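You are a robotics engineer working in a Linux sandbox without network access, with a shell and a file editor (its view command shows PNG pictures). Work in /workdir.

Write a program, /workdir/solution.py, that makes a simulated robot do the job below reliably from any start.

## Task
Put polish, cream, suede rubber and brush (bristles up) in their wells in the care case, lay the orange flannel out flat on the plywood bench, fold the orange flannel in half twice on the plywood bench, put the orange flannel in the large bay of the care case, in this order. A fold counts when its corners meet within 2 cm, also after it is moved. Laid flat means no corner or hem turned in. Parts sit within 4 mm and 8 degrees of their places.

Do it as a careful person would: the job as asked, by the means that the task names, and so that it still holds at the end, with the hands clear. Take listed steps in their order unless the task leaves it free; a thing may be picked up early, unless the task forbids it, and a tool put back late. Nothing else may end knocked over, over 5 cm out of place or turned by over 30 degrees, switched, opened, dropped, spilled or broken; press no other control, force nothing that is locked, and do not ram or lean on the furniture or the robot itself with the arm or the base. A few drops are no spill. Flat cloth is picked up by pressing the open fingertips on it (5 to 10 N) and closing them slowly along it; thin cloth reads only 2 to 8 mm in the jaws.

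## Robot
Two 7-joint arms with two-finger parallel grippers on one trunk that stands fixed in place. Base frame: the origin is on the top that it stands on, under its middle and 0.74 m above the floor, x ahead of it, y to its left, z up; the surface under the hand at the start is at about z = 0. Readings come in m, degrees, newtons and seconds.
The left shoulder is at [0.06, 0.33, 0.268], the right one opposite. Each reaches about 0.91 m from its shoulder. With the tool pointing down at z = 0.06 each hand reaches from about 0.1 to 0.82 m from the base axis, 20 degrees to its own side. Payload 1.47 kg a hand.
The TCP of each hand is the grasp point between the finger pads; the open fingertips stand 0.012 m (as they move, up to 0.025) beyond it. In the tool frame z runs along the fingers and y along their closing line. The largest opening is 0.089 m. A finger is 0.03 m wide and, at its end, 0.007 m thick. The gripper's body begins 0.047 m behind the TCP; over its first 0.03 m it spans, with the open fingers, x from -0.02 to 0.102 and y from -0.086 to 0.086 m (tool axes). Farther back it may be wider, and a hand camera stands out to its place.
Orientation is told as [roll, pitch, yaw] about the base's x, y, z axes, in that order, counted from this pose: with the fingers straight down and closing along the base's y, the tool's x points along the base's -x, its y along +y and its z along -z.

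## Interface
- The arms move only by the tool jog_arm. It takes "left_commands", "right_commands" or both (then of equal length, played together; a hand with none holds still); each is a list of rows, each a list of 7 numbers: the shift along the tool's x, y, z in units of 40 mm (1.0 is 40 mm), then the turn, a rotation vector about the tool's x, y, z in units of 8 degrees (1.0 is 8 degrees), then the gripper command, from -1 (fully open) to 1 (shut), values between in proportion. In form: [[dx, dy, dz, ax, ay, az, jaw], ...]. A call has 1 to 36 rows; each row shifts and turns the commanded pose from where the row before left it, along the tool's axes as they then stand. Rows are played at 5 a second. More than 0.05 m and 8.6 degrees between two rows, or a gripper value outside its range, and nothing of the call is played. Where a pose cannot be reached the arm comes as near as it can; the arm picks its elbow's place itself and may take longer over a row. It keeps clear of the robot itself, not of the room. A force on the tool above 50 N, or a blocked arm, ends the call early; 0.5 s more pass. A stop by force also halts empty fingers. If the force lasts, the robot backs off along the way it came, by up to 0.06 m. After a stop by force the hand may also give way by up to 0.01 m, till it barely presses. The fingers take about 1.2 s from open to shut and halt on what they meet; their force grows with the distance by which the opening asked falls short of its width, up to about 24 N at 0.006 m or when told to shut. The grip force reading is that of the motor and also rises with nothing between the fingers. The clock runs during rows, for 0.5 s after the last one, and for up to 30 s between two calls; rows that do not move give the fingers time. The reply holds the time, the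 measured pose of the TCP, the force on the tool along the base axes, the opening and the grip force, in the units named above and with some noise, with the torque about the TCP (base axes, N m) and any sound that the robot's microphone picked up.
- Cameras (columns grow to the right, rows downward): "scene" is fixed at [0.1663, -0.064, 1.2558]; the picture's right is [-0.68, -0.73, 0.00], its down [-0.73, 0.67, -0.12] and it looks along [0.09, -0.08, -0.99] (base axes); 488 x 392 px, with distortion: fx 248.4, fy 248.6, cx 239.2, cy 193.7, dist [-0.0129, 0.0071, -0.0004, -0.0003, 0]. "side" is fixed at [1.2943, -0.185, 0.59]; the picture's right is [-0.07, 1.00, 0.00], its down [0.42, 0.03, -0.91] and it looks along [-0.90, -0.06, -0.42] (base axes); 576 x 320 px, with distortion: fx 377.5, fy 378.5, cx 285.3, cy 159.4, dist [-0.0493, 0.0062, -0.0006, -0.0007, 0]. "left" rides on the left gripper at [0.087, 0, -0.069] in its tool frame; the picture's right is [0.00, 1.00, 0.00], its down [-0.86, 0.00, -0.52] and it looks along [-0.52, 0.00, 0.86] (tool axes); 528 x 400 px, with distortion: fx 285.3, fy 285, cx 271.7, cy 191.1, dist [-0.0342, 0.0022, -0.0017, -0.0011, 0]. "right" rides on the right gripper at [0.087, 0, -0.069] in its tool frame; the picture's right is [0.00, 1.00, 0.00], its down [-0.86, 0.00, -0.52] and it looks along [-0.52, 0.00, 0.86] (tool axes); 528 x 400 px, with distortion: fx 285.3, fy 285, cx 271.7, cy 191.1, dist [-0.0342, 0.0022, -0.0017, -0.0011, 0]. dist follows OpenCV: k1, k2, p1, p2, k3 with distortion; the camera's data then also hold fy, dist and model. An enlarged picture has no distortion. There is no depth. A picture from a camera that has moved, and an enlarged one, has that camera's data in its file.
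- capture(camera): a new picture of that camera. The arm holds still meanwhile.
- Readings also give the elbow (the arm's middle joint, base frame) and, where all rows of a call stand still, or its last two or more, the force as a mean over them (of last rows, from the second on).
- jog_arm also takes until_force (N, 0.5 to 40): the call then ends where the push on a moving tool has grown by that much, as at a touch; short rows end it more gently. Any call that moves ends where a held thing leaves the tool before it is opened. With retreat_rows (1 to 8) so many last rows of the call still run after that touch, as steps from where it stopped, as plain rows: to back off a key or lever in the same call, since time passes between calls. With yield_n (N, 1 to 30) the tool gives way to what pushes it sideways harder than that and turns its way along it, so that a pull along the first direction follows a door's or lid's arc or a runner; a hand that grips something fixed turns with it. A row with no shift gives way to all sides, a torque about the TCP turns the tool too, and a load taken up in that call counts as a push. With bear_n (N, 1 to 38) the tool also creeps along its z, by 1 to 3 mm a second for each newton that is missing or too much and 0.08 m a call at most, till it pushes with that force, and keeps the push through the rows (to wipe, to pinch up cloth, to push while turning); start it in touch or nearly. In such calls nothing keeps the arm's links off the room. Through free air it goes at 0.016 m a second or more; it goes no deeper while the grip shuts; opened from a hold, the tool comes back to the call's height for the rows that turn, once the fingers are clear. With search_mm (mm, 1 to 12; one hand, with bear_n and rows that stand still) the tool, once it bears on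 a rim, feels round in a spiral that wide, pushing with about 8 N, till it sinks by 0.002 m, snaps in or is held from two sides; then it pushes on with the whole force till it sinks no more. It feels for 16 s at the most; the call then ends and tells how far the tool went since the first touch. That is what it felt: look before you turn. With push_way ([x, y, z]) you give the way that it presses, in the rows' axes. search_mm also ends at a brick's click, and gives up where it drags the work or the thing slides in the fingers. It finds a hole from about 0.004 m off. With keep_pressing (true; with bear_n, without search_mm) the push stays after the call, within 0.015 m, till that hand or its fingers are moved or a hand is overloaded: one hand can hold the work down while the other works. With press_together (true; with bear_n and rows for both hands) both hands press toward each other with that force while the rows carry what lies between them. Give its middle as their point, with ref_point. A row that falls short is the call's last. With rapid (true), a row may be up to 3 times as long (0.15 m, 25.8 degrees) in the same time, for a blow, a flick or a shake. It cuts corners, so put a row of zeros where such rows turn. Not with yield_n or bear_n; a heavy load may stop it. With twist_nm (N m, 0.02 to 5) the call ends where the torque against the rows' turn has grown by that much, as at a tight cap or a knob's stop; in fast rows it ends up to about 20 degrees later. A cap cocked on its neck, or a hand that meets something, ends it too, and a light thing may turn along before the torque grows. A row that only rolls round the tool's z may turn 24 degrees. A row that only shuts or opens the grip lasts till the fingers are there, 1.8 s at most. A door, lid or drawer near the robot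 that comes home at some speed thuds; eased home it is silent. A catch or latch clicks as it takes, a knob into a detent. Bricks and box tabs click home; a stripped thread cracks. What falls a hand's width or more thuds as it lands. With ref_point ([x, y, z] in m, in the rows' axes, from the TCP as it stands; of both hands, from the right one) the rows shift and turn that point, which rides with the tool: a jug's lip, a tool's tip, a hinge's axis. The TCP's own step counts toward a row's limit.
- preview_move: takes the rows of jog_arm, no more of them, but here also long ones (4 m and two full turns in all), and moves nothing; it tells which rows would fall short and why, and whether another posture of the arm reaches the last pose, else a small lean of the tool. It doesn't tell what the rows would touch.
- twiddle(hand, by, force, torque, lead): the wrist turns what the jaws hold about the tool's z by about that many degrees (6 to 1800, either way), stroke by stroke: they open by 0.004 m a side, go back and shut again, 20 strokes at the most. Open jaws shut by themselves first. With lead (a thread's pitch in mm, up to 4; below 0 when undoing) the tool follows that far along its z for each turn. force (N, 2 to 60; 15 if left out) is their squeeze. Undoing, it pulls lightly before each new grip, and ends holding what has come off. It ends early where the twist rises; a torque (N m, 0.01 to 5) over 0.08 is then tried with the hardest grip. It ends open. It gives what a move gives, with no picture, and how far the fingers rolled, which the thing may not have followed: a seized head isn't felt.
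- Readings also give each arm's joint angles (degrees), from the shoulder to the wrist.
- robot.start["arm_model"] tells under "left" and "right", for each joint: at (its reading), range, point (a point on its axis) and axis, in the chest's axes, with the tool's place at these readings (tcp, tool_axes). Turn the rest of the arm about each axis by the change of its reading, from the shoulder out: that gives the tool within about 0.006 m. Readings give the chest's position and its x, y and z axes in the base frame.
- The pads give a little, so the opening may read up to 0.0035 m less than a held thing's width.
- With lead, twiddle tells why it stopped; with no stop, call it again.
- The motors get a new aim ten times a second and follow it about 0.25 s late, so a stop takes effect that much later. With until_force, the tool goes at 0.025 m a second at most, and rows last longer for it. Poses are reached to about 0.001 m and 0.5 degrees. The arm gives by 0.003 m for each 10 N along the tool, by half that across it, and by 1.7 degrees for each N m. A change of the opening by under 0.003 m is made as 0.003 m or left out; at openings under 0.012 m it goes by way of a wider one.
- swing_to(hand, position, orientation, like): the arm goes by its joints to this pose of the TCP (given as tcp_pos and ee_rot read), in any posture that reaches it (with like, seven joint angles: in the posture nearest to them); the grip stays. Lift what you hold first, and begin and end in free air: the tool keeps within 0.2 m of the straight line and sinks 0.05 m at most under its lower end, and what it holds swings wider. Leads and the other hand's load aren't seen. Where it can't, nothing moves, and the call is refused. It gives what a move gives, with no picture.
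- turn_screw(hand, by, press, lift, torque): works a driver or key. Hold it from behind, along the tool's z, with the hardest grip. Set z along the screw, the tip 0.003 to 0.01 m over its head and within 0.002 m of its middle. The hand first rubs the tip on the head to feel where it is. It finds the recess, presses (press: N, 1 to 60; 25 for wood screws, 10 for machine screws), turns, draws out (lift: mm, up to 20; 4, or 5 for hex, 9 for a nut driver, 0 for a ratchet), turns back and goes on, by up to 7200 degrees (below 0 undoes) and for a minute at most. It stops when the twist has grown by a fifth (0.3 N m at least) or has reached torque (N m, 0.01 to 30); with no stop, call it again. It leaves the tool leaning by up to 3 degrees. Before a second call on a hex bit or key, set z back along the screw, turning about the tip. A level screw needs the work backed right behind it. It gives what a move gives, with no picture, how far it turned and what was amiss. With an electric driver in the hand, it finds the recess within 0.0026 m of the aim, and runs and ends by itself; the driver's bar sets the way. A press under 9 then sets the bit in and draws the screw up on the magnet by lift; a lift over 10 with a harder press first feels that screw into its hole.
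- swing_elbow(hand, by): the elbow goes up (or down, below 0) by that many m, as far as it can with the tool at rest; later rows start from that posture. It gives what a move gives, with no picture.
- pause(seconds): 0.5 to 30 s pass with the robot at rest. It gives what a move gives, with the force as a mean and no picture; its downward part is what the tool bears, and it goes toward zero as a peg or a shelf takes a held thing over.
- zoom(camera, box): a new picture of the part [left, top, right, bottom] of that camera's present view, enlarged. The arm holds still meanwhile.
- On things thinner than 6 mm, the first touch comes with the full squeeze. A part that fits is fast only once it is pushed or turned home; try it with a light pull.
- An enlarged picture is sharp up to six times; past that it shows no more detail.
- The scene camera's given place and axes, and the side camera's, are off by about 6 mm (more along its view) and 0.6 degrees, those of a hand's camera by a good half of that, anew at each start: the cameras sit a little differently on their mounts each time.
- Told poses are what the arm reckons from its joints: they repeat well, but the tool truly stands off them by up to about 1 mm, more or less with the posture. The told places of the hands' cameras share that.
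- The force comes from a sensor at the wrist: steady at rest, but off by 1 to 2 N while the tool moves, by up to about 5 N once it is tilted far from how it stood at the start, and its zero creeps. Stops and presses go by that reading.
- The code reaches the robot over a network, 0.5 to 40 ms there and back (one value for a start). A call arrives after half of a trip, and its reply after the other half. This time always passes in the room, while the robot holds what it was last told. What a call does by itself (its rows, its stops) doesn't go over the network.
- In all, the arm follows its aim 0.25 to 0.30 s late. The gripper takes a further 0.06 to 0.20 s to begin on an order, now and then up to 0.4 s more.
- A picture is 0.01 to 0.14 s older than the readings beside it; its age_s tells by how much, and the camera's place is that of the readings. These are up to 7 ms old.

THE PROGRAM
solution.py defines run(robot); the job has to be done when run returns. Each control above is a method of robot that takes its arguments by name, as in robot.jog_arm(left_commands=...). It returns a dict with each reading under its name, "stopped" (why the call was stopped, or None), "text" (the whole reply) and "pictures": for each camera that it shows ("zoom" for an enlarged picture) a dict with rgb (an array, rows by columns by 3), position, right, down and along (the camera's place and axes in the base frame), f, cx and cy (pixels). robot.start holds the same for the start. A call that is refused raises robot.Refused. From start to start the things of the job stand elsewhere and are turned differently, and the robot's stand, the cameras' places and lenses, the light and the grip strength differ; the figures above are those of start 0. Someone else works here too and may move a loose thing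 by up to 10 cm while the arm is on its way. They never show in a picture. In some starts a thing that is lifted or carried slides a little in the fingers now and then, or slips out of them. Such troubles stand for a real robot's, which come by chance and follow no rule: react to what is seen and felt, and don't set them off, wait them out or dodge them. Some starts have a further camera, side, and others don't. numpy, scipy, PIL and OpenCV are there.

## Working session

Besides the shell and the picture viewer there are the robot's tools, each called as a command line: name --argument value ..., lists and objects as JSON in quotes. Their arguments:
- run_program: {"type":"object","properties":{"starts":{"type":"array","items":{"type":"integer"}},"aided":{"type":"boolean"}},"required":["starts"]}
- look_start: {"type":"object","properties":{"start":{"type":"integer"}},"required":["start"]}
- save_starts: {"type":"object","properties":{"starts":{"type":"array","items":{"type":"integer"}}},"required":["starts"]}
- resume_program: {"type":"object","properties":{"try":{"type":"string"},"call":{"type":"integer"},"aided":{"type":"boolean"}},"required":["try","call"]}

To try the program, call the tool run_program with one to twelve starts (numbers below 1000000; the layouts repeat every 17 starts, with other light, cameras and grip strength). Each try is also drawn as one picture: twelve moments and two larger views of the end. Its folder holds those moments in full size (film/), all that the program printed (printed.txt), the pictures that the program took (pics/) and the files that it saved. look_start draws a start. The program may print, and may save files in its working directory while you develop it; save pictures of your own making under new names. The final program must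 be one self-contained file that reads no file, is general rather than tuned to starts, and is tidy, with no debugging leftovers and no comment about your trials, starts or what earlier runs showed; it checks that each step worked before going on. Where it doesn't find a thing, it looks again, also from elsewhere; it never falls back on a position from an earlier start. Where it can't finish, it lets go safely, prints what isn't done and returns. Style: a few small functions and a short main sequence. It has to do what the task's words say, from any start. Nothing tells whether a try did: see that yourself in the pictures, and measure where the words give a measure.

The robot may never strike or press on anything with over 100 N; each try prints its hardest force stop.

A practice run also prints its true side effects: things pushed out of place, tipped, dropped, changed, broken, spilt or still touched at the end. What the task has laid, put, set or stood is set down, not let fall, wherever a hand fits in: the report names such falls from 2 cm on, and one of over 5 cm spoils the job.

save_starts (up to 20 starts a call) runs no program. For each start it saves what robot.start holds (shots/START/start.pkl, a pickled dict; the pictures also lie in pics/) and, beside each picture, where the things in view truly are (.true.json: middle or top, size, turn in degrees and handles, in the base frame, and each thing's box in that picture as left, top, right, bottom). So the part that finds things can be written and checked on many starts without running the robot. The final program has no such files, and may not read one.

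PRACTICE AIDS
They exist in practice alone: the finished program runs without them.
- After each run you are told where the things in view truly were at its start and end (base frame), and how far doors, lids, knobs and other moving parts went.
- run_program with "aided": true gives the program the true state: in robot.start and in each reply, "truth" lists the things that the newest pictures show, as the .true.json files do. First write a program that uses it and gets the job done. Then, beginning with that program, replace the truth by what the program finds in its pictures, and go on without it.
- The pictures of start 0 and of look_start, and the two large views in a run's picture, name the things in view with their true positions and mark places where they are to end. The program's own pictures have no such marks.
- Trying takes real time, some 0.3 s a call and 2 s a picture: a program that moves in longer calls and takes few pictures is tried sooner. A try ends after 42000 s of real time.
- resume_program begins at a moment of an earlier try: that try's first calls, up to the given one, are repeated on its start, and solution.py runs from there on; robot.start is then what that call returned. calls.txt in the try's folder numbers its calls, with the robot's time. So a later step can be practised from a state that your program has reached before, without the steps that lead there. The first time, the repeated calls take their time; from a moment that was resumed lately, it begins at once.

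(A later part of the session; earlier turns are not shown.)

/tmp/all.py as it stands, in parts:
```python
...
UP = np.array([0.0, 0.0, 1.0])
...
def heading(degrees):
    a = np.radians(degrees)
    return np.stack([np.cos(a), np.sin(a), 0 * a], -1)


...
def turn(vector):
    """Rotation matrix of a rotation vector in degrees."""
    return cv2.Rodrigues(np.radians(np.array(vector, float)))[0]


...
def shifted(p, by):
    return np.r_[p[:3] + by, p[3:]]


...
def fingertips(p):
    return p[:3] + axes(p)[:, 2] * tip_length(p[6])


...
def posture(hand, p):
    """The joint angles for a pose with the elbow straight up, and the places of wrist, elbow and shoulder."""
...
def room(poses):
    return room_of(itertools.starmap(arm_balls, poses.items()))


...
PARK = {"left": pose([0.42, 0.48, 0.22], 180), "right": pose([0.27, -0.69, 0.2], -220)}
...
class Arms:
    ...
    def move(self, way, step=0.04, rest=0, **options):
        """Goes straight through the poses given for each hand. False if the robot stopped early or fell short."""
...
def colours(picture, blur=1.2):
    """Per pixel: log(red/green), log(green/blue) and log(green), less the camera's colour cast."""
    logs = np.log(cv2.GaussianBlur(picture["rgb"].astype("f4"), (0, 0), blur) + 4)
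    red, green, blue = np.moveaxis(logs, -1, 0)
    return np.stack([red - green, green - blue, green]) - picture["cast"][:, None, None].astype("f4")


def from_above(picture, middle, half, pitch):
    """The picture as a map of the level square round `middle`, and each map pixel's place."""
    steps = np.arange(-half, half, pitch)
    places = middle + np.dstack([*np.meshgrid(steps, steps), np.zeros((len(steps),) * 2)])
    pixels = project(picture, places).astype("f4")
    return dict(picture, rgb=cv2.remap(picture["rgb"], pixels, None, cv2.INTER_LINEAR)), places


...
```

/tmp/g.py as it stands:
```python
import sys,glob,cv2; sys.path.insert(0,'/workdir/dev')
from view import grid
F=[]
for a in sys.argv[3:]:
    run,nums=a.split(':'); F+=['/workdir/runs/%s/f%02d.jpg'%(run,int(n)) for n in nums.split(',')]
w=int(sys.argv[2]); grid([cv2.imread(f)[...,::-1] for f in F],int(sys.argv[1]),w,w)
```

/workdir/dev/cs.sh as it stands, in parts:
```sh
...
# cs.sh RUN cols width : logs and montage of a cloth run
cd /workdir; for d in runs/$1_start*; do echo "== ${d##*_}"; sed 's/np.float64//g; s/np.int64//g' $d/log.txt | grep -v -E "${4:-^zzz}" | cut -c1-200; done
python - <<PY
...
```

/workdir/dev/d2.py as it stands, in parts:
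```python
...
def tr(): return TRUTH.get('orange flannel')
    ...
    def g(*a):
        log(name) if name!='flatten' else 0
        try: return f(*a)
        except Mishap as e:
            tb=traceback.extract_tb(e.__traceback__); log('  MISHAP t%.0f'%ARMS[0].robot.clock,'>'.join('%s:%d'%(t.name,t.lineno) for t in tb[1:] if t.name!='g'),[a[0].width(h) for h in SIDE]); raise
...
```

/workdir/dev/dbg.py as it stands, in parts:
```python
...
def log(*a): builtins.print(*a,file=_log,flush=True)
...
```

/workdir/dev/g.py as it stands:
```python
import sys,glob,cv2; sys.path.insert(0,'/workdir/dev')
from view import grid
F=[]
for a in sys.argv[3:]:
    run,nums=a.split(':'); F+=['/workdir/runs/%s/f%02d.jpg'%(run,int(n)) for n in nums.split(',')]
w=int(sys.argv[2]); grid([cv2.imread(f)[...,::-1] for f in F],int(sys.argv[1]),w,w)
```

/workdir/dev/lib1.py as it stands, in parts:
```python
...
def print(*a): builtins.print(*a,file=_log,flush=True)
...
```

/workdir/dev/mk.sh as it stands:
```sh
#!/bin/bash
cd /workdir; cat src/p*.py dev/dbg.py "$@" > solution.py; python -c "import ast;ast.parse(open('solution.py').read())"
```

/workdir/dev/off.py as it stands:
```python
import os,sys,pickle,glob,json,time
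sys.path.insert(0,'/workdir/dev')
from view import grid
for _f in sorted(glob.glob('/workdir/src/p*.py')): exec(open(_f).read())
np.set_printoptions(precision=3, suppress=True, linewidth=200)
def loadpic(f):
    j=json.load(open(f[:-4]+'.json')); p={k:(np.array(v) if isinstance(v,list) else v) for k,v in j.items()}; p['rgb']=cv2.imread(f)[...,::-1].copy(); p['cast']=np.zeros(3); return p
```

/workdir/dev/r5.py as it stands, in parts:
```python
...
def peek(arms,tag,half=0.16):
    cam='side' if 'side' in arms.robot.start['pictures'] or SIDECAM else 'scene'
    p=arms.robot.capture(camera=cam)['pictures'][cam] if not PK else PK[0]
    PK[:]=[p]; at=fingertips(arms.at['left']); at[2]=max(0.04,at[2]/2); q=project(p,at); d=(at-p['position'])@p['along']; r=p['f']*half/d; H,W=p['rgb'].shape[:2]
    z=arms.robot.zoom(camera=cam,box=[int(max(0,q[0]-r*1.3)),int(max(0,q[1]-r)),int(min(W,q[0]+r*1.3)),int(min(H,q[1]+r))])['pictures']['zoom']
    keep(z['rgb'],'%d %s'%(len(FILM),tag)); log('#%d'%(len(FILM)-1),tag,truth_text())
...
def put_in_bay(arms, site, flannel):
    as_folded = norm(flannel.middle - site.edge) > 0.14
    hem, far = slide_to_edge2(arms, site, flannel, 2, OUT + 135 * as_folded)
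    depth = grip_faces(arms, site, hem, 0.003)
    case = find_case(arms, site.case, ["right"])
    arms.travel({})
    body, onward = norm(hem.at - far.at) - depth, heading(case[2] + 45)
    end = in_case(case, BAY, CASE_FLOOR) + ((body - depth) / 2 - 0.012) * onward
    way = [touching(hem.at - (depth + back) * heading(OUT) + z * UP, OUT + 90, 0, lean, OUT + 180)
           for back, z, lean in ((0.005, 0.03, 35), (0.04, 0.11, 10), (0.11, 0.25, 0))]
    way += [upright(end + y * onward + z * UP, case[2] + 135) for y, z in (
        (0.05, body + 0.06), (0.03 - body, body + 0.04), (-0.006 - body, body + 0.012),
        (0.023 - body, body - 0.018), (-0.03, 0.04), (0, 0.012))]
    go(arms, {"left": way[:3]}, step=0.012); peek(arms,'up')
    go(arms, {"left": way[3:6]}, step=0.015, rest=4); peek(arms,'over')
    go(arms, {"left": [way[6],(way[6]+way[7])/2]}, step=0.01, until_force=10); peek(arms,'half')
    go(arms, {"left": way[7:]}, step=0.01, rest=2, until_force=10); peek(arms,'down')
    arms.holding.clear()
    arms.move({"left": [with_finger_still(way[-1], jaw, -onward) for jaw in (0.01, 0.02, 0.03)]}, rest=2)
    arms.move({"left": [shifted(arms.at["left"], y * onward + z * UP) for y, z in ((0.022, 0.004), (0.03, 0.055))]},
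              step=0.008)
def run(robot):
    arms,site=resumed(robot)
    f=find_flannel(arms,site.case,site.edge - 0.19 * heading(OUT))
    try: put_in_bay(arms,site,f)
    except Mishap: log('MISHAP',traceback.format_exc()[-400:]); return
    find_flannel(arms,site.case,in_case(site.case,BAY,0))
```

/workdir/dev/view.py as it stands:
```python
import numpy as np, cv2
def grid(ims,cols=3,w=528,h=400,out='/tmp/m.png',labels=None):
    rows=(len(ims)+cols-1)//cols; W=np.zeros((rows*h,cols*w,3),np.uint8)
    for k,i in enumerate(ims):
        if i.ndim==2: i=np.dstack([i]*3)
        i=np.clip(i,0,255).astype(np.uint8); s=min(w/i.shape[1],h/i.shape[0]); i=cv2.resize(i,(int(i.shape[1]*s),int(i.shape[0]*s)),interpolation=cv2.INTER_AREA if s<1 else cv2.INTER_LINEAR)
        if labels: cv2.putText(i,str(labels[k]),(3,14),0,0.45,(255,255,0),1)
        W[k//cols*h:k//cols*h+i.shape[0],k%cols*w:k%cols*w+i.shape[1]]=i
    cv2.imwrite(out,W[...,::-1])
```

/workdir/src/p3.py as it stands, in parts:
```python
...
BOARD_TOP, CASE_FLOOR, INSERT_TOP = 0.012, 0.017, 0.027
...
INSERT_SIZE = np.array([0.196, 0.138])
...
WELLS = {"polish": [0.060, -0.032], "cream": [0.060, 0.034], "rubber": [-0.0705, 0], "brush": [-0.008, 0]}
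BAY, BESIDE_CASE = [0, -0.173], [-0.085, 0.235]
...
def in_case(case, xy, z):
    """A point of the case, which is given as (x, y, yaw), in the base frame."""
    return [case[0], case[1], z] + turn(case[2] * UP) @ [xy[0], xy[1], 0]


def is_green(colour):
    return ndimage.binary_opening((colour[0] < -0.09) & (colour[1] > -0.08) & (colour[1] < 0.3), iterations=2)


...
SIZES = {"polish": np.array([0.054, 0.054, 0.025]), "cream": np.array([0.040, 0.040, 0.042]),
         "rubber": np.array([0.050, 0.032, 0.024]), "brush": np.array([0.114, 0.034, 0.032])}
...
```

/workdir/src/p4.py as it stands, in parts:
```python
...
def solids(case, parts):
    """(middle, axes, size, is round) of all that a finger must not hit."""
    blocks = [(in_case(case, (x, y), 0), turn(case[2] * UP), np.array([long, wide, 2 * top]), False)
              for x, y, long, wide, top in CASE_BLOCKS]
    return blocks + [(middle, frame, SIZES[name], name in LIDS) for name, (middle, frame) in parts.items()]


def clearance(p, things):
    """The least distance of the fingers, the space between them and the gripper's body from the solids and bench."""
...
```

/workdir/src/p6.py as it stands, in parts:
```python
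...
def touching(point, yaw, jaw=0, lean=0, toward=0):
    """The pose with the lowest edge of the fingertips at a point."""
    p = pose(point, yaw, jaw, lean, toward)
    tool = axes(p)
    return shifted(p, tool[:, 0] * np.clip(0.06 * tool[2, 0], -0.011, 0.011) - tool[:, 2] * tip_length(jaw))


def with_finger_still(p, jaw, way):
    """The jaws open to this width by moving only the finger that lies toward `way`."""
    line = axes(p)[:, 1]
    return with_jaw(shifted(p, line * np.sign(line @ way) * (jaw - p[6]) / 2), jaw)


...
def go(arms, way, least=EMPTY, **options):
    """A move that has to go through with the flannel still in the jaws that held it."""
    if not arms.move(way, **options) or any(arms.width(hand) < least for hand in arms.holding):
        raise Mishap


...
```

View /tmp/m.png

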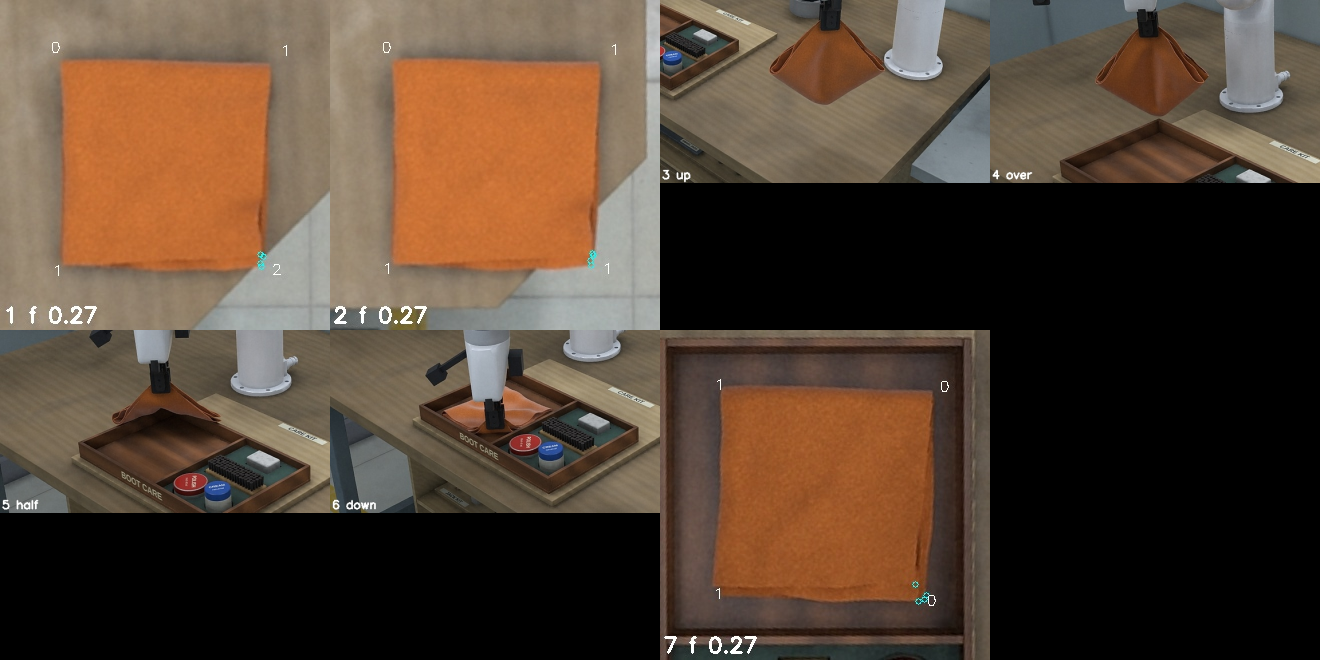

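```bash
cd /workdir; python - <<'E'
s=open('dev/r5.py').read()
a=s.index("    way += [upright"); b=s.index("def run(robot)")
s=s[:a]+'''    way += [touching(end + y * onward + z * UP, case[2] + 135, 0, lean, case[2] + 225) for y, z, lean in (
        (0.05, body + 0.06, 0), (0.03 - body, body + 0.04, 10), (-0.006 - body, body + 0.012, 10),
        (0.023 - body, body - 0.018, 10), (-0.03, 0.055, 25), (0, 0.008, 30))]
    log([round(room({'left':p}),3) for p in way], clearance(way[-1],solids(case,{})))
    go(arms, {"left": way[:3]}, step=0.012)
    go(arms, {"left": way[3:6]}, step=0.015, rest=4); peek(arms,'over')
    go(arms, {"left": way[6:8]}, step=0.01, until_force=10); peek(arms,'low',0.08)
    go(arms, {"left": way[8:]}, step=0.01, rest=2, until_force=10); peek(arms,'down',0.08)
    arms.holding.clear()
    arms.move({"left": with_finger_still(way[-1], 0.016, -onward)}, rest=2); peek(arms,'open',0.08)
    arms.move({"left": [shifted(arms.at["left"], y * onward + z * UP) for y, z in ((0.02, 0.02), (0.035, 0.06))]},
              step=0.008)
'''+s[b:]
open('dev/r5.py','w').write(s)
E
dev/mk.sh dev/d2.py dev/states.py dev/r5.py
```

```text
(no output)
```

resume_program --try "080_start83" --call 495 --aided true

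```text
start 83: the program ran to its end; ended at 945 s after 62 calls; force stops 0; side effects: none; picture: runs/082_start83/film.png
truly, at the start (base frame, m): red polish tin middle [0.222, -0.315, 0.025], turned 90.0 degrees; blue cream jar middle [0.176, 0.072, 0.021], turned 153.0 degrees; shoe brush middle [0.222, -0.195, 0.028], turned 90.0 degrees; grey suede rubber middle [0.158, -0.056, 0.021], turned -136.0 degrees; orange flannel middle [0.287, 0.219, 0.02], its own corners [[0.368, 0.234, 0.005], [0.283, 0.296, 0.002], [0.268, 0.214, 0.044], [0.347, 0.147, 0.004]], 22% lying open; plywood bench top [0.152, -0.21, 0.0], turned 90.0 degrees; large bay of the care case top [0.392, -0.232, 0.017], turned 90.0 degrees; wooden care case middle [0.392, -0.16, 0.027], turned 90.0 degrees; care kit board middle [0.337, -0.16, 0.006], turned 90.0 degrees
truly, at the end (base frame, m): red polish tin middle [0.452, -0.093, 0.03], turned 47.0 degrees; blue cream jar middle [0.453, -0.029, 0.038], turned 150.0 degrees; shoe brush middle [0.385, -0.062, 0.033], turned 90.0 degrees; grey suede rubber middle [0.322, -0.061, 0.029], turned -90.0 degrees; orange flannel middle [0.393, -0.235, 0.021], its own corners [[0.459, -0.163, 0.022], [0.456, -0.175, 0.027], [0.462, -0.164, 0.018], [0.463, -0.167, 0.019]], 26% lying open; plywood bench top [0.152, -0.21, 0.0], turned 90.0 degrees; large bay of the care case top [0.393, -0.234, 0.017], turned 90.0 degrees; near heel margin middle [0.166, 0.673, 0.186], turned to 77.1 degrees (shut 0.0, open 80.0); near waist margin middle [0.17, 0.726, 0.186], turned to 75.9 degrees (shut 0.0, open 80.0); wooden care case middle [0.393, -0.161, 0.027], turned 90.0 degrees; far heel margin middle [0.108, 0.673, 0.186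], turned to 74.5 degrees (shut 0.0, open 80.0); care kit board middle [0.337, -0.16, 0.006], turned 90.0 degrees; near ball margin middle [0.176, 0.779, 0.187], turned to 77.9 degrees (shut 0.0, open 80.0); far waist margin middle [0.104, 0.726, 0.186], turned to 74.1 degrees (shut 0.0, open 80.0); far ball margin middle [0.1, 0.779, 0.186], turned to 76.6 degrees (shut 0.0, open 80.0)
truly, parts that move: near heel margin turns from 0 (shut) to 80 (open) degrees: 77.1 at the start, 77.1 to 77.1 on the way, 77.1 at the end; near waist margin turns from 0 (shut) to 80 (open) degrees: 75.9 at the start, 75.9 to 75.9 on the way, 75.9 at the end; far heel margin turns from 0 (shut) to 80 (open) degrees: 74.5 at the start, 74.5 to 74.5 on the way, 74.5 at the end; near ball margin turns from 0 (shut) to 80 (open) degrees: 77.9 at the start, 77.9 to 77.9 on the way, 77.9 at the end; far waist margin turns from 0 (shut) to 80 (open) degrees: 74.1 at the start, 74.1 to 74.1 on the way, 74.1 at the end; far ball margin turns from 0 (shut) to 80 (open) degrees: 76.6 at the start, 76.6 to 76.6 on the way, 76.6 at the end
```

```bash
cd /workdir; cut -c1-190 runs/082_start83/log.txt | sed 's/np.float64//g'; python dev/g.py 3 440 082_start83:3,4,5,6,7
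```

```text
#0 f t0 [154, 152] dent 7 r11 s26 [2] open 0.27 G 11 [[-5, -2, 5], [5, -2, 10], [-2, 1, 1], [2, 3, 2]]
  off [-327.   50.    0.] -140.9
#1 f t866 [154, 152] dent 10 r9 s26 [2] open 0.27 G 14 [[4, 4, 4], [-5, -3, 12], [2, 2, 1], [0, -3, 2]]
  off [-24.   3.   0.] -1.2
#2 f t885 [154, 151] dent 9 r9 s26 [2] open 0.27 G 16 [[4, 3, 3], [-5, -2, 12], [2, 2, -2], [-1, -2, -1]]
  off [-2. -2.  0.] 0.7
   faces 0.0061 [-0.9 -0.1  5.7]
[(0.07), (0.082), (0.03), (0.021), (0.005), (0.003), (0.022), (0.077), (0.072)] 0.004500000000000004
#3 over open 0.09 G 11 [[0, 5, 243], [-2, -3, 235], [1, 2, 239], [1, -3, 238]]
#4 low open 0.23 G 11 [[1, 4, 99], [-3, -3, 92], [1, 2, 94], [1, -3, 94]]
#5 down open 0.24 G 10 [[1, 4, 53], [-3, -3, 47], [1, 2, 48], [1, -3, 49]]
#6 open open 0.25 G 10 [[3, 4, 52], [-4, -2, 49], [0, 1, 46], [1, -3, 49]]
#7 f t945 [149, 147] dent 7 r3 s24 [2] open 0.26 G 15 [[2, 4, 22], [-8, -3, 27], [4, 1, 18], [2, -2, 19]]
```

View /tmp/m.png

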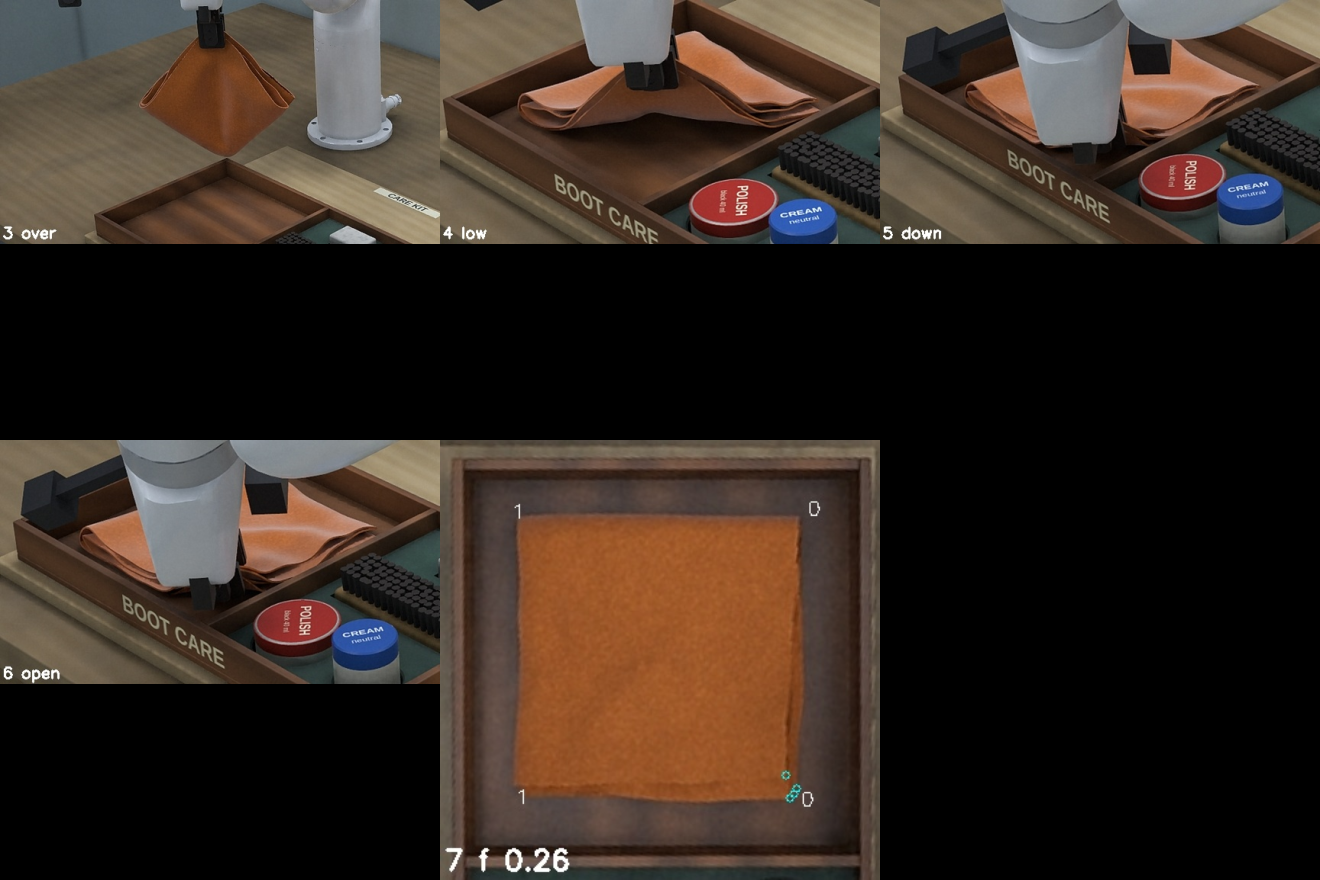

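```bash
cd /workdir; cat > /tmp/a.py <<'E'
exec(open('/workdir/dev/off.py').read())
body,depth=0.185,0.03
for diag in (45,135):
  for L in (10,20,30,40):
    for cx,cy in ((0.392,-0.16),(0.442,-0.21),(0.46,-0.26),(0.36,-0.12)):
        case=np.array([cx,cy+0.1,0]); onward=heading(diag)
        end = in_case(case, BAY, CASE_FLOOR) + ((body - depth) / 2 - 0.012) * onward
        way=[touching(end + y * onward + z * UP, diag+90, 0, lean, diag+180) for y, z, lean in (
        (0.05, body + 0.06, L), (0.03 - body, body + 0.04, L), (-0.006 - body+L*0.0005, body + 0.012, L),
        (0.023 - body+L*0.0005, body - 0.018, L), (-0.03, 0.055, 30), (0, 0.008, 30))]
        print(diag,L,cx,cy,[int(1000*room({**PARK,'left':p})) for p in way],round(1000*clearance(way[-1],solids(case,{}))))
E
python /tmp/a.py
```

```text
45 10 0.392 -0.16 [26, 6, 6, 24, 59, 59] 5
45 10 0.442 -0.21 [-37, -56, -56, -39, 11, 11] 5
45 10 0.46 -0.26 [-82, -106, -107, -90, -35, -34] 5
45 10 0.36 -0.12 [59, 52, 42, 59, 59, 59] 5
45 20 0.392 -0.16 [29, 22, 25, 41, 59, 59] 5
45 20 0.442 -0.21 [-34, -41, -38, -24, 11, 11] 5
45 20 0.46 -0.26 [-78, -90, -88, -74, -35, -34] 5
45 20 0.36 -0.12 [59, 59, 56, 59, 59, 59] 5
45 30 0.392 -0.16 [31, 37, 41, 54, 59, 59] 5
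45 30 0.442 -0.21 [-32, -26, -22, -10, 11, 11] 5
45 30 0.46 -0.26 [-74, -75, -72, -60, -35, -34] 5
45 30 0.36 -0.12 [59, 59, 59, 59, 59, 59] 5
45 40 0.392 -0.16 [32, 48, 53, 59, 59, 59] 5
45 40 0.442 -0.21 [-30, -14, -9, -1, 11, 11] 5
45 40 0.46 -0.26 [-71, -63, -58, -49, -35, -34] 5
45 40 0.36 -0.12 [59, 59, 59, 59, 59, 59] 5
135 10 0.392 -0.16 [59, -18, -38, -2, -4, -5] 5
135 10 0.442 -0.21 [59, -83, -104, -69, 4, -7] 5
135 10 0.46 -0.26 [44, -133, -154, -119, 16, 2] 5
135 10 0.36 -0.12 [59, 28, 10, 46, -6, -2] 5
135 20 0.392 -0.16 [59, 28, 13, 47, -4, -5] 5
135 20 0.442 -0.21 [59, -36, -53, -18, 4, -7] 5
135 20 0.46 -0.26 [59, -86, -103, -69, 16, 2] 5
135 20 0.36 -0.12 [51, 59, 59, 59, -6, -2] 5
135 30 0.392 -0.16 [43, 56, 53, 39, -4, -5] 5
135 30 0.442 -0.21 [44, 7, -5, 27, 4, -7] 5
135 30 0.46 -0.26 [50, -43, -56, -23, 16, 2] 5
135 30 0.36 -0.12 [40, 46, 42, 29, -6, -2] 5
135 40 0.392 -0.16 [18, 22, 18, 7, -4, -5] 5
135 40 0.442 -0.21 [16, 38, 35, 20, 4, -7] 5
135 40 0.46 -0.26 [21, -4, -14, 16, 16, 2] 5
135 40 0.36 -0.12 [22, 15, 10, 0, -6, -2] 5
```

```bash
cd /workdir; cat > /tmp/a.py <<'E'
exec(open('/workdir/dev/off.py').read())
body,depth=0.185,0.03
for diag in (135,):
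  for L,E in ((35,24),(40,24)):
    for cx,cy in ((0.392,-0.16),(0.442,-0.21),(0.46,-0.26),(0.36,-0.12)):
        case=np.array([cx,cy+0.1,0]); onward=heading(diag)
        end = in_case(case, BAY, CASE_FLOOR) + ((body - depth) / 2 - 0.012) * onward
        way=[touching(end + y * onward + z * UP, diag+90, 0, lean, diag+180) for y, z, lean in (
        (0.0, body + 0.06, 20), (0.05 - body, body + 0.04, L), (-0.006 - body+L*0.0005, body + 0.012, L),
        (0.023 - body+L*0.0005, body - 0.018, L), (-0.03, 0.055, E), (0, 0.008, E))]
        print(diag,L,cx,cy,[int(1000*room({**PARK,'left':p})) for p in way],round(1000*clearance(way[-1],solids(case,{}))),posture('left',way[-1])[0].round(), int(1000*room({'left':way[-1]})))
E
python /tmp/a.py
```

```text
135 35 0.392 -0.16 [59, 35, 35, 22, 10, -4] 5 [ 60.  27.   0. 122. -40.  10. 133.] -4
135 35 0.442 -0.21 [59, 45, 16, 38, 22, 6] 5 [ 59.  36.   0. 106. -23.  15. 125.] 6
135 35 0.46 -0.26 [47, -4, -34, -2, 36, 19] 5 [ 61.  45.   0.  92. -18.  22. 121.] 19
135 35 0.36 -0.12 [59, 28, 25, 13, 3, -8] 5 [ 63.  20.   0. 134. -71.   8. 127.] -8
135 40 0.392 -0.16 [59, 19, 18, 7, 10, -4] 5 [ 60.  27.   0. 122. -40.  10. 133.] -4
135 40 0.442 -0.21 [59, 32, 35, 20, 22, 6] 5 [ 59.  36.   0. 106. -23.  15. 125.] 6
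135 40 0.46 -0.26 [47, 13, -14, 16, 36, 19] 5 [ 61.  45.   0.  92. -18.  22. 121.] 19
135 40 0.36 -0.12 [59, 13, 10, 0, 3, -8] 5 [ 63.  20.   0. 134. -71.   8. 127.] -8
```

```bash
cd /workdir; python - <<'E'
s=open('dev/r5.py').read()
a=s.index("    way += [touching(end"); b=s.index("def run(robot)")
s=s[:a]+'''    way += [touching(end + y * onward + z * UP + 0.0012 * out * heading(135), case[2] + 135, 0, 30, case[2] + 225 + out) for y, z, out in (
        (0.05 - body, body + 0.05, 10), (0.025 - body, body + 0.012, 10),
        (0.04 - body, body - 0.018, 10), (-0.03, 0.055, 0), (0, 0.008, 0))]
    log([round(room({'left':p}),3) for p in way], clearance(way[-1],solids(case,{})))
    go(arms, {"left": way[:3]}, step=0.012)
    go(arms, {"left": way[3:4]}, step=0.015, rest=4); peek(arms,'over'); log(tr(),fingertips(arms.at['left']),in_case(case,BAY,0))
    go(arms, {"left": way[4:6]}, step=0.01, until_force=10); peek(arms,'touch',0.13); log(tr())
    go(arms, {"left": way[6:7]}, step=0.01, until_force=10); peek(arms,'low',0.08)
    go(arms, {"left": way[7:]}, step=0.01, rest=2, until_force=10)
    arms.holding.clear()
    arms.move({"left": with_finger_still(way[-1], 0.016, -onward)}, rest=2)
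    arms.move({"left": [shifted(arms.at["left"], y * onward + z * UP) for y, z in ((0.02, 0.02), (0.035, 0.06))]},
              step=0.008)
'''+s[b:]
open('dev/r5.py','w').write(s)
E
dev/mk.sh dev/d2.py dev/states.py dev/r5.py; nproc; uptime
```

```text
2
 02:21:25 up 15:04,  0 users,  load average: 0.09, 0.04, 0.01
```

resume_program --try "080_start83" --call 495 --aided true

```text
start 83: the program ran to its end; ended at 944 s after 63 calls; force stops 0; side effects: none; picture: runs/083_start83/film.png
truly, at the start (base frame, m): red polish tin middle [0.222, -0.315, 0.025], turned 90.0 degrees; blue cream jar middle [0.176, 0.072, 0.021], turned 153.0 degrees; shoe brush middle [0.222, -0.195, 0.028], turned 90.0 degrees; grey suede rubber middle [0.158, -0.056, 0.021], turned -136.0 degrees; orange flannel middle [0.287, 0.219, 0.02], its own corners [[0.368, 0.234, 0.005], [0.283, 0.296, 0.002], [0.268, 0.214, 0.044], [0.347, 0.147, 0.004]], 22% lying open; plywood bench top [0.152, -0.21, 0.0], turned 90.0 degrees; large bay of the care case top [0.392, -0.232, 0.017], turned 90.0 degrees; wooden care case middle [0.392, -0.16, 0.027], turned 90.0 degrees; care kit board middle [0.337, -0.16, 0.006], turned 90.0 degrees
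truly, at the end (base frame, m): red polish tin middle [0.452, -0.093, 0.03], turned 47.0 degrees; blue cream jar middle [0.453, -0.029, 0.038], turned 150.0 degrees; shoe brush middle [0.385, -0.062, 0.033], turned 90.0 degrees; grey suede rubber middle [0.322, -0.061, 0.029], turned -90.0 degrees; orange flannel middle [0.394, -0.237, 0.021], its own corners [[0.46, -0.164, 0.022], [0.457, -0.174, 0.027], [0.463, -0.166, 0.018], [0.464, -0.169, 0.019]], 26% lying open; plywood bench top [0.152, -0.21, 0.0], turned 90.0 degrees; large bay of the care case top [0.393, -0.234, 0.017], turned 90.0 degrees; near heel margin middle [0.166, 0.673, 0.186], turned to 77.1 degrees (shut 0.0, open 80.0); near waist margin middle [0.17, 0.726, 0.186], turned to 75.9 degrees (shut 0.0, open 80.0); wooden care case middle [0.393, -0.161, 0.027], turned 90.0 degrees; far heel margin middle [0.108, 0.673, 0.186], turned to 74.5 degrees (shut 0.0, open 80.0); care kit board middle [0.337, -0.16, 0.006], turned 90.0 degrees; near ball margin middle [0.176, 0.779, 0.187], turned to 77.9 degrees (shut 0.0, open 80.0); far waist margin middle [0.104, 0.726, 0.186], turned to 74.1 degrees (shut 0.0, open 80.0); far ball margin middle [0.1, 0.779, 0.186], turned to 76.6 degrees (shut 0.0, open 80.0)
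truly, parts that move: near heel margin turns from 0 (shut) to 80 (open) degrees: 77.1 at the start, 77.1 to 77.1 on the way, 77.1 at the end; near waist margin turns from 0 (shut) to 80 (open) degrees: 75.9 at the start, 75.9 to 75.9 on the way, 75.9 at the end; far heel margin turns from 0 (shut) to 80 (open) degrees: 74.5 at the start, 74.5 to 74.5 on the way, 74.5 at the end; near ball margin turns from 0 (shut) to 80 (open) degrees: 77.9 at the start, 77.9 to 77.9 on the way, 77.9 at the end; far waist margin turns from 0 (shut) to 80 (open) degrees: 74.1 at the start, 74.1 to 74.1 on the way, 74.1 at the end; far ball margin turns from 0 (shut) to 80 (open) degrees: 76.6 at the start, 76.6 to 76.6 on the way, 76.6 at the end
```

```bash
cd /workdir; tail -n +7 runs/083_start83/log.txt | sed 's/np.float64//g' | cut -c1-520; python dev/g.py 3 440 083_start83:3,4,6
```

```text
   faces 0.0061 [-0.6  0.5  4.4]
[(0.07), (0.082), (0.03), (0.063), (0.071), (0.081), (0.077), (0.072)] 0.004500000000000004
#3 over open 0.11 G 8 [[1, 4, 275], [-2, -1, 272], [1, 1, 272], [0, -4, 272]]
{'name': 'orange flannel', 'centre': [0.337, -0.287, 0.178], 'corners': [[0.304, -0.201, 0.162], [0.282, -0.219, 0.174], [0.347, -0.327, 0.128], [0.424, -0.313, 0.173]], 'top_z': 0.275, 'own_corners': [[0.345, -0.266, 0.275], [0.346, -0.271, 0.272], [0.347, -0.268, 0.272], [0.35, -0.272, 0.272]], 'lies_open': 0.11} [ 0.3382 -0.2777  0.251 ] [ 0.3933 -0.2343  0.    ]
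#4 touch open 0.13 G 8 [[1, 4, 209], [-2, -1, 206], [1, 1, 205], [0, -4, 206]]
{'name': 'orange flannel', 'centre': [0.328, -0.299, 0.113], 'corners': [[0.305, -0.219, 0.096], [0.271, -0.225, 0.093], [0.286, -0.347, 0.042], [0.416, -0.321, 0.104]], 'top_z': 0.209, 'own_corners': [[0.339, -0.273, 0.209], [0.34, -0.278, 0.206], [0.341, -0.275, 0.205], [0.344, -0.279, 0.206]], 'lies_open': 0.13}
#5 low open 0.23 G 9 [[1, 4, 96], [-2, -1, 93], [1, 1, 92], [0, -4, 92]]
#6 f t944 [148, 147] dent 7 r3 s24 [2] open 0.26 G 13 [[2, 4, 22], [-7, -1, 27], [3, 0, 18], [2, -3, 19]]
```

View /tmp/m.png

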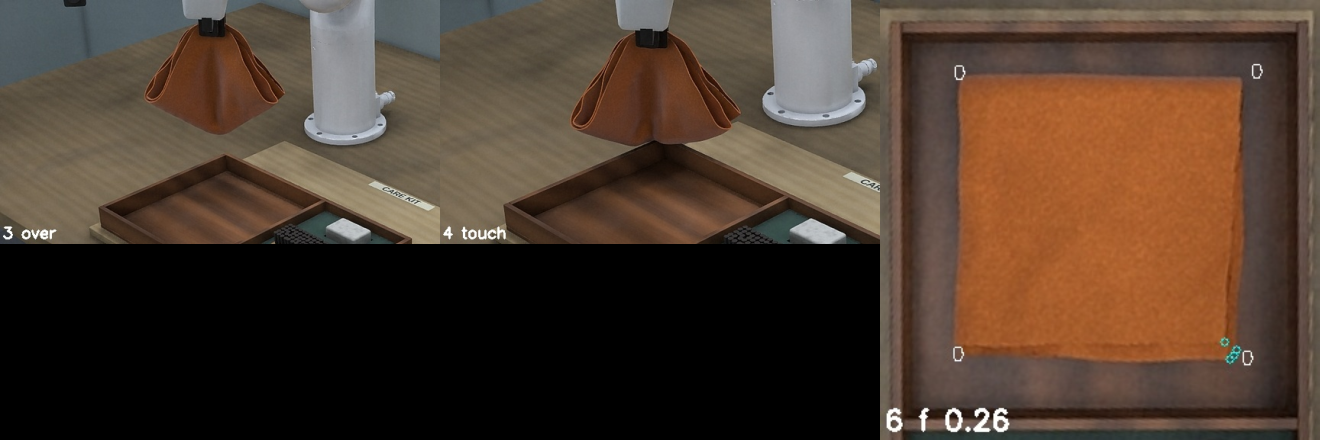

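```bash
cd /workdir; cat dev/ed.py; cat > /tmp/a.py <<'E'
exec(open('/workdir/dev/off.py').read())
I=[]
for f in sorted(glob.glob('/workdir/runs/*/case*.pkl')):
    p,c=pickle.load(open(f,'rb'))
    if 'cast' not in p: continue
    plan, places = from_above(p, np.r_[c[:2], INSERT_TOP], 0.2, 0.002); col=colours(plan)
    L = ((places - in_case(c, [0, 0], 0)) @ turn(c[2] * UP))[..., :2]; g=is_green(col)&(np.abs(L) < INSERT_SIZE / 2 + 0.025).all(-1)
    a=(np.abs(L) > INSERT_SIZE / 2 + 0.004).any(-1)
    for name, xy in WELLS.items(): a|=(np.abs(L - xy) < SIZES[name][1::-1] / 2 - 0.009).all(-1)
    lit=col[2]>np.median(col[2][g])-0.35
    print(f[14:],g.sum(),round(a[g].mean(),3),'lit',(g&lit).sum(),round(a[g&lit].mean(),3),'astray col',np.median(col[:,g&a],1),'good',np.median(col[:,g&~a],1))
    im=plan['rgb'].copy(); im[g&a]=(255,0,255); I.append(im[40:160,30:170])
grid(I,5,260,223)
E
python /tmp/a.py
```

```text
def sub(f,a,b):
    f='/workdir/'+f; s=open(f).read(); assert s.count(a)==1,(f,a,s.count(a)); open(f,'w').write(s.replace(a,b))
def between(f,a,b,new):
    f='/workdir/'+f; s=open(f).read(); i=s.index(a); j=s.index(b,i+1) if b else len(s); open(f,'w').write(s[:i]+new+s[j:])
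015_start1/case142.pkl 2893 0.0 lit 2492 0.0 astray col [nan nan nan] good [-0.263  0.08   4.421]
015_start1/case186.pkl 3523 0.001 lit 2816 0.0 astray col [-0.136  0.028  2.144] good [-0.255  0.082  4.3  ]
015_start1/case226.pkl 2797 0.0 lit 2462 0.0 astray col [nan nan nan] good [-0.258  0.086  4.156]
015_start16/case147.pkl 2602 0.008 lit 2104 0.0 astray col [-0.154  0.066  2.808] good [-0.269  0.077  4.43 ]
015_start16/case190.pkl 3105 0.003 lit 2693 0.0 astray col [-0.134  0.061  2.337] good [-0.268  0.079  4.295]
015_start16/case227.pkl 1914 0.0 lit 1839 0.0 astray col [nan nan nan] good [-0.23   0.076  4.263]
015_start16/case293.pkl 2245 0.0 lit 2136 0.0 astray col [nan nan nan] good [-0.241  0.075  4.114]
015_start2/case161.pkl 2111 0.0 lit 1832 0.0 astray col [nan nan nan] good [-0.246  0.077  4.354]
015_start4/case144.pkl 2620 0.004 lit 2096 0.0 astray col [-0.138  0.059  2.368] good [-0.273  0.079  4.484]
015_start4/case188.pkl 3329 0.0 lit 2647 0.0 astray col [nan nan nan] good [-0.257  0.076  4.573]
015_start4/case262.pkl 1769 0.0 lit 1718 0.0 astray col [nan nan nan] good [-0.23   0.081  4.223]
015_start5/case155.pkl 2579 0.0 lit 2100 0.0 astray col [nan nan nan] good [-0.263  0.081  4.301]
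015_start5/case205.pkl 2838 0.0 lit 2526 0.0 astray col [nan nan nan] good [-0.261  0.081  4.396]
015_start5/case280.pkl 1835 0.0 lit 1762 0.0 astray col [nan nan nan] good [-0.236  0.08   4.103]
015_start5/case320.pkl 2138 0.0 lit 1959 0.0 astray col [nan nan nan] good [-0.221  0.075  4.202]
015_start5/case351.pkl 2143 0.0 lit 1967 0.0 astray col [nan nan nan] good [-0.223  0.075  4.162]
015_start5/case383.pkl 2144 0.0 lit 1974 0.0 astray col [nan nan nan] good [-0.224  0.075  4.137]
015_start5/case414.pkl 2135 0.0 lit 1981 0.0 astray col [nan nan nan] good [-0.223  0.074  4.207]
015_start5/case446.pkl 2139 0.0 lit 1970 0.0 astray col [nan nan nan] good [-0.224  0.074  4.118]
015_start7/case146.pkl 1652 0.001 lit 1324 0.0 astray col [-0.121  0.096  3.31 ] good [-0.248  0.078  4.139]
017_start2/case190.pkl 2562 0.146 lit 2254 0.159 astray col [-0.239  0.076  4.292] good [-0.241  0.076  4.42 ]
017_start2/case221.pkl 2573 0.151 lit 2276 0.163 astray col [-0.236  0.075  4.306] good [-0.242  0.076  4.447]
017_start2/case255.pkl 2537 0.151 lit 2080 0.165 astray col [-0.237  0.076  4.098] good [-0.239  0.075  4.251]
017_start2/case298.pkl 2537 0.155 lit 2136 0.17 astray col [-0.239  0.074  4.206] good [-0.236  0.075  4.365]
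017_start2/case335.pkl 3497 0.145 lit 2916 0.161 astray col [-0.261  0.08   4.378] good [-0.252  0.076  4.358]
017_start2/case366.pkl 3437 0.138 lit 2861 0.155 astray col [-0.261  0.08   4.347] good [-0.253  0.076  4.333]
017_start2/case397.pkl 3465 0.136 lit 2880 0.153 astray col [-0.263  0.081  4.295] good [-0.254  0.077  4.278]
017_start2/case428.pkl 3488 0.137 lit 2895 0.153 astray col [-0.26   0.079  4.386] good [-0.252  0.076  4.377]
017_start2/case459.pkl 3456 0.139 lit 2882 0.156 astray col [-0.261  0.08   4.401] good [-0.251  0.076  4.382]
017_start2/case491.pkl 3485 0.141 lit 2897 0.158 astray col [-0.258  0.079  4.45 ] good [-0.25   0.076  4.431]
017_start2/case527.pkl 2543 0.157 lit 2099 0.168 astray col [-0.245  0.077  3.979] good [-0.244  0.077  4.155]
045_start1/case122.pkl 3086 0.015 lit 2559 0.0 astray col [-0.121  0.046  2.174] good [-0.263  0.081  4.389]
076_start43/case1017.pkl 0 nan lit 0 nan astray col [nan nan nan] good [nan nan nan]
076_start43/case496.pkl 0 nan lit 0 nan astray col [nan nan nan] good [nan nan nan]
076_start43/case545.pkl 0 nan lit 0 nan astray col [nan nan nan] good [nan nan nan]
076_start43/case604.pkl 0 nan lit 0 nan astray col [nan nan nan] good [nan nan nan]
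076_start43/case663.pkl 0 nan lit 0 nan astray col [nan nan nan] good [nan nan nan]
076_start43/case722.pkl 0 nan lit 0 nan astray col [nan nan nan] good [nan nan nan]
076_start43/case779.pkl 0 nan lit 0 nan astray col [nan nan nan] good [nan nan nan]
076_start43/case839.pkl 0 nan lit 0 nan astray col [nan nan nan] good [nan nan nan]
076_start43/case899.pkl 0 nan lit 0 nan astray col [nan nan nan] good [nan nan nan]
076_start43/case958.pkl 0 nan lit 0 nan astray col [nan nan nan] good [nan nan nan]
080_start33/case166.pkl 3026 0.02 lit 2592 0.008 astray col [-0.174  0.094  3.659] good [-0.271  0.079  4.222]
080_start33/case224.pkl 3149 0.02 lit 2623 0.0 astray col [-0.105  0.11   3.6  ] good [-0.268  0.079  4.251]
numpy/_core/fromnumeric.py:3860: RuntimeWarning: Mean of empty slice.
  return _methods._mean(a, axis=axis, dtype=dtype,
numpy/_core/_methods.py:136: RuntimeWarning: invalid value encountered in divide
  ret = um.true_divide(
numpy/_core/_methods.py:144: RuntimeWarning: invalid value encountered in divide
  ret = ret.dtype.type(ret / rcount)
/tmp/a.py:11: RuntimeWarning: Mean of empty slice.
  print(f[14:],g.sum(),round(a[g].mean(),3),'lit',(g&lit).sum(),round(a[g&lit].mean(),3),'astray col',np.median(col[:,g&a],1),'good',np.median(col[:,g&~a],1))
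numpy/_core/_methods.py:144: RuntimeWarning: invalid value encountered in scalar divide
  ret = ret.dtype.type(ret / rcount)
```

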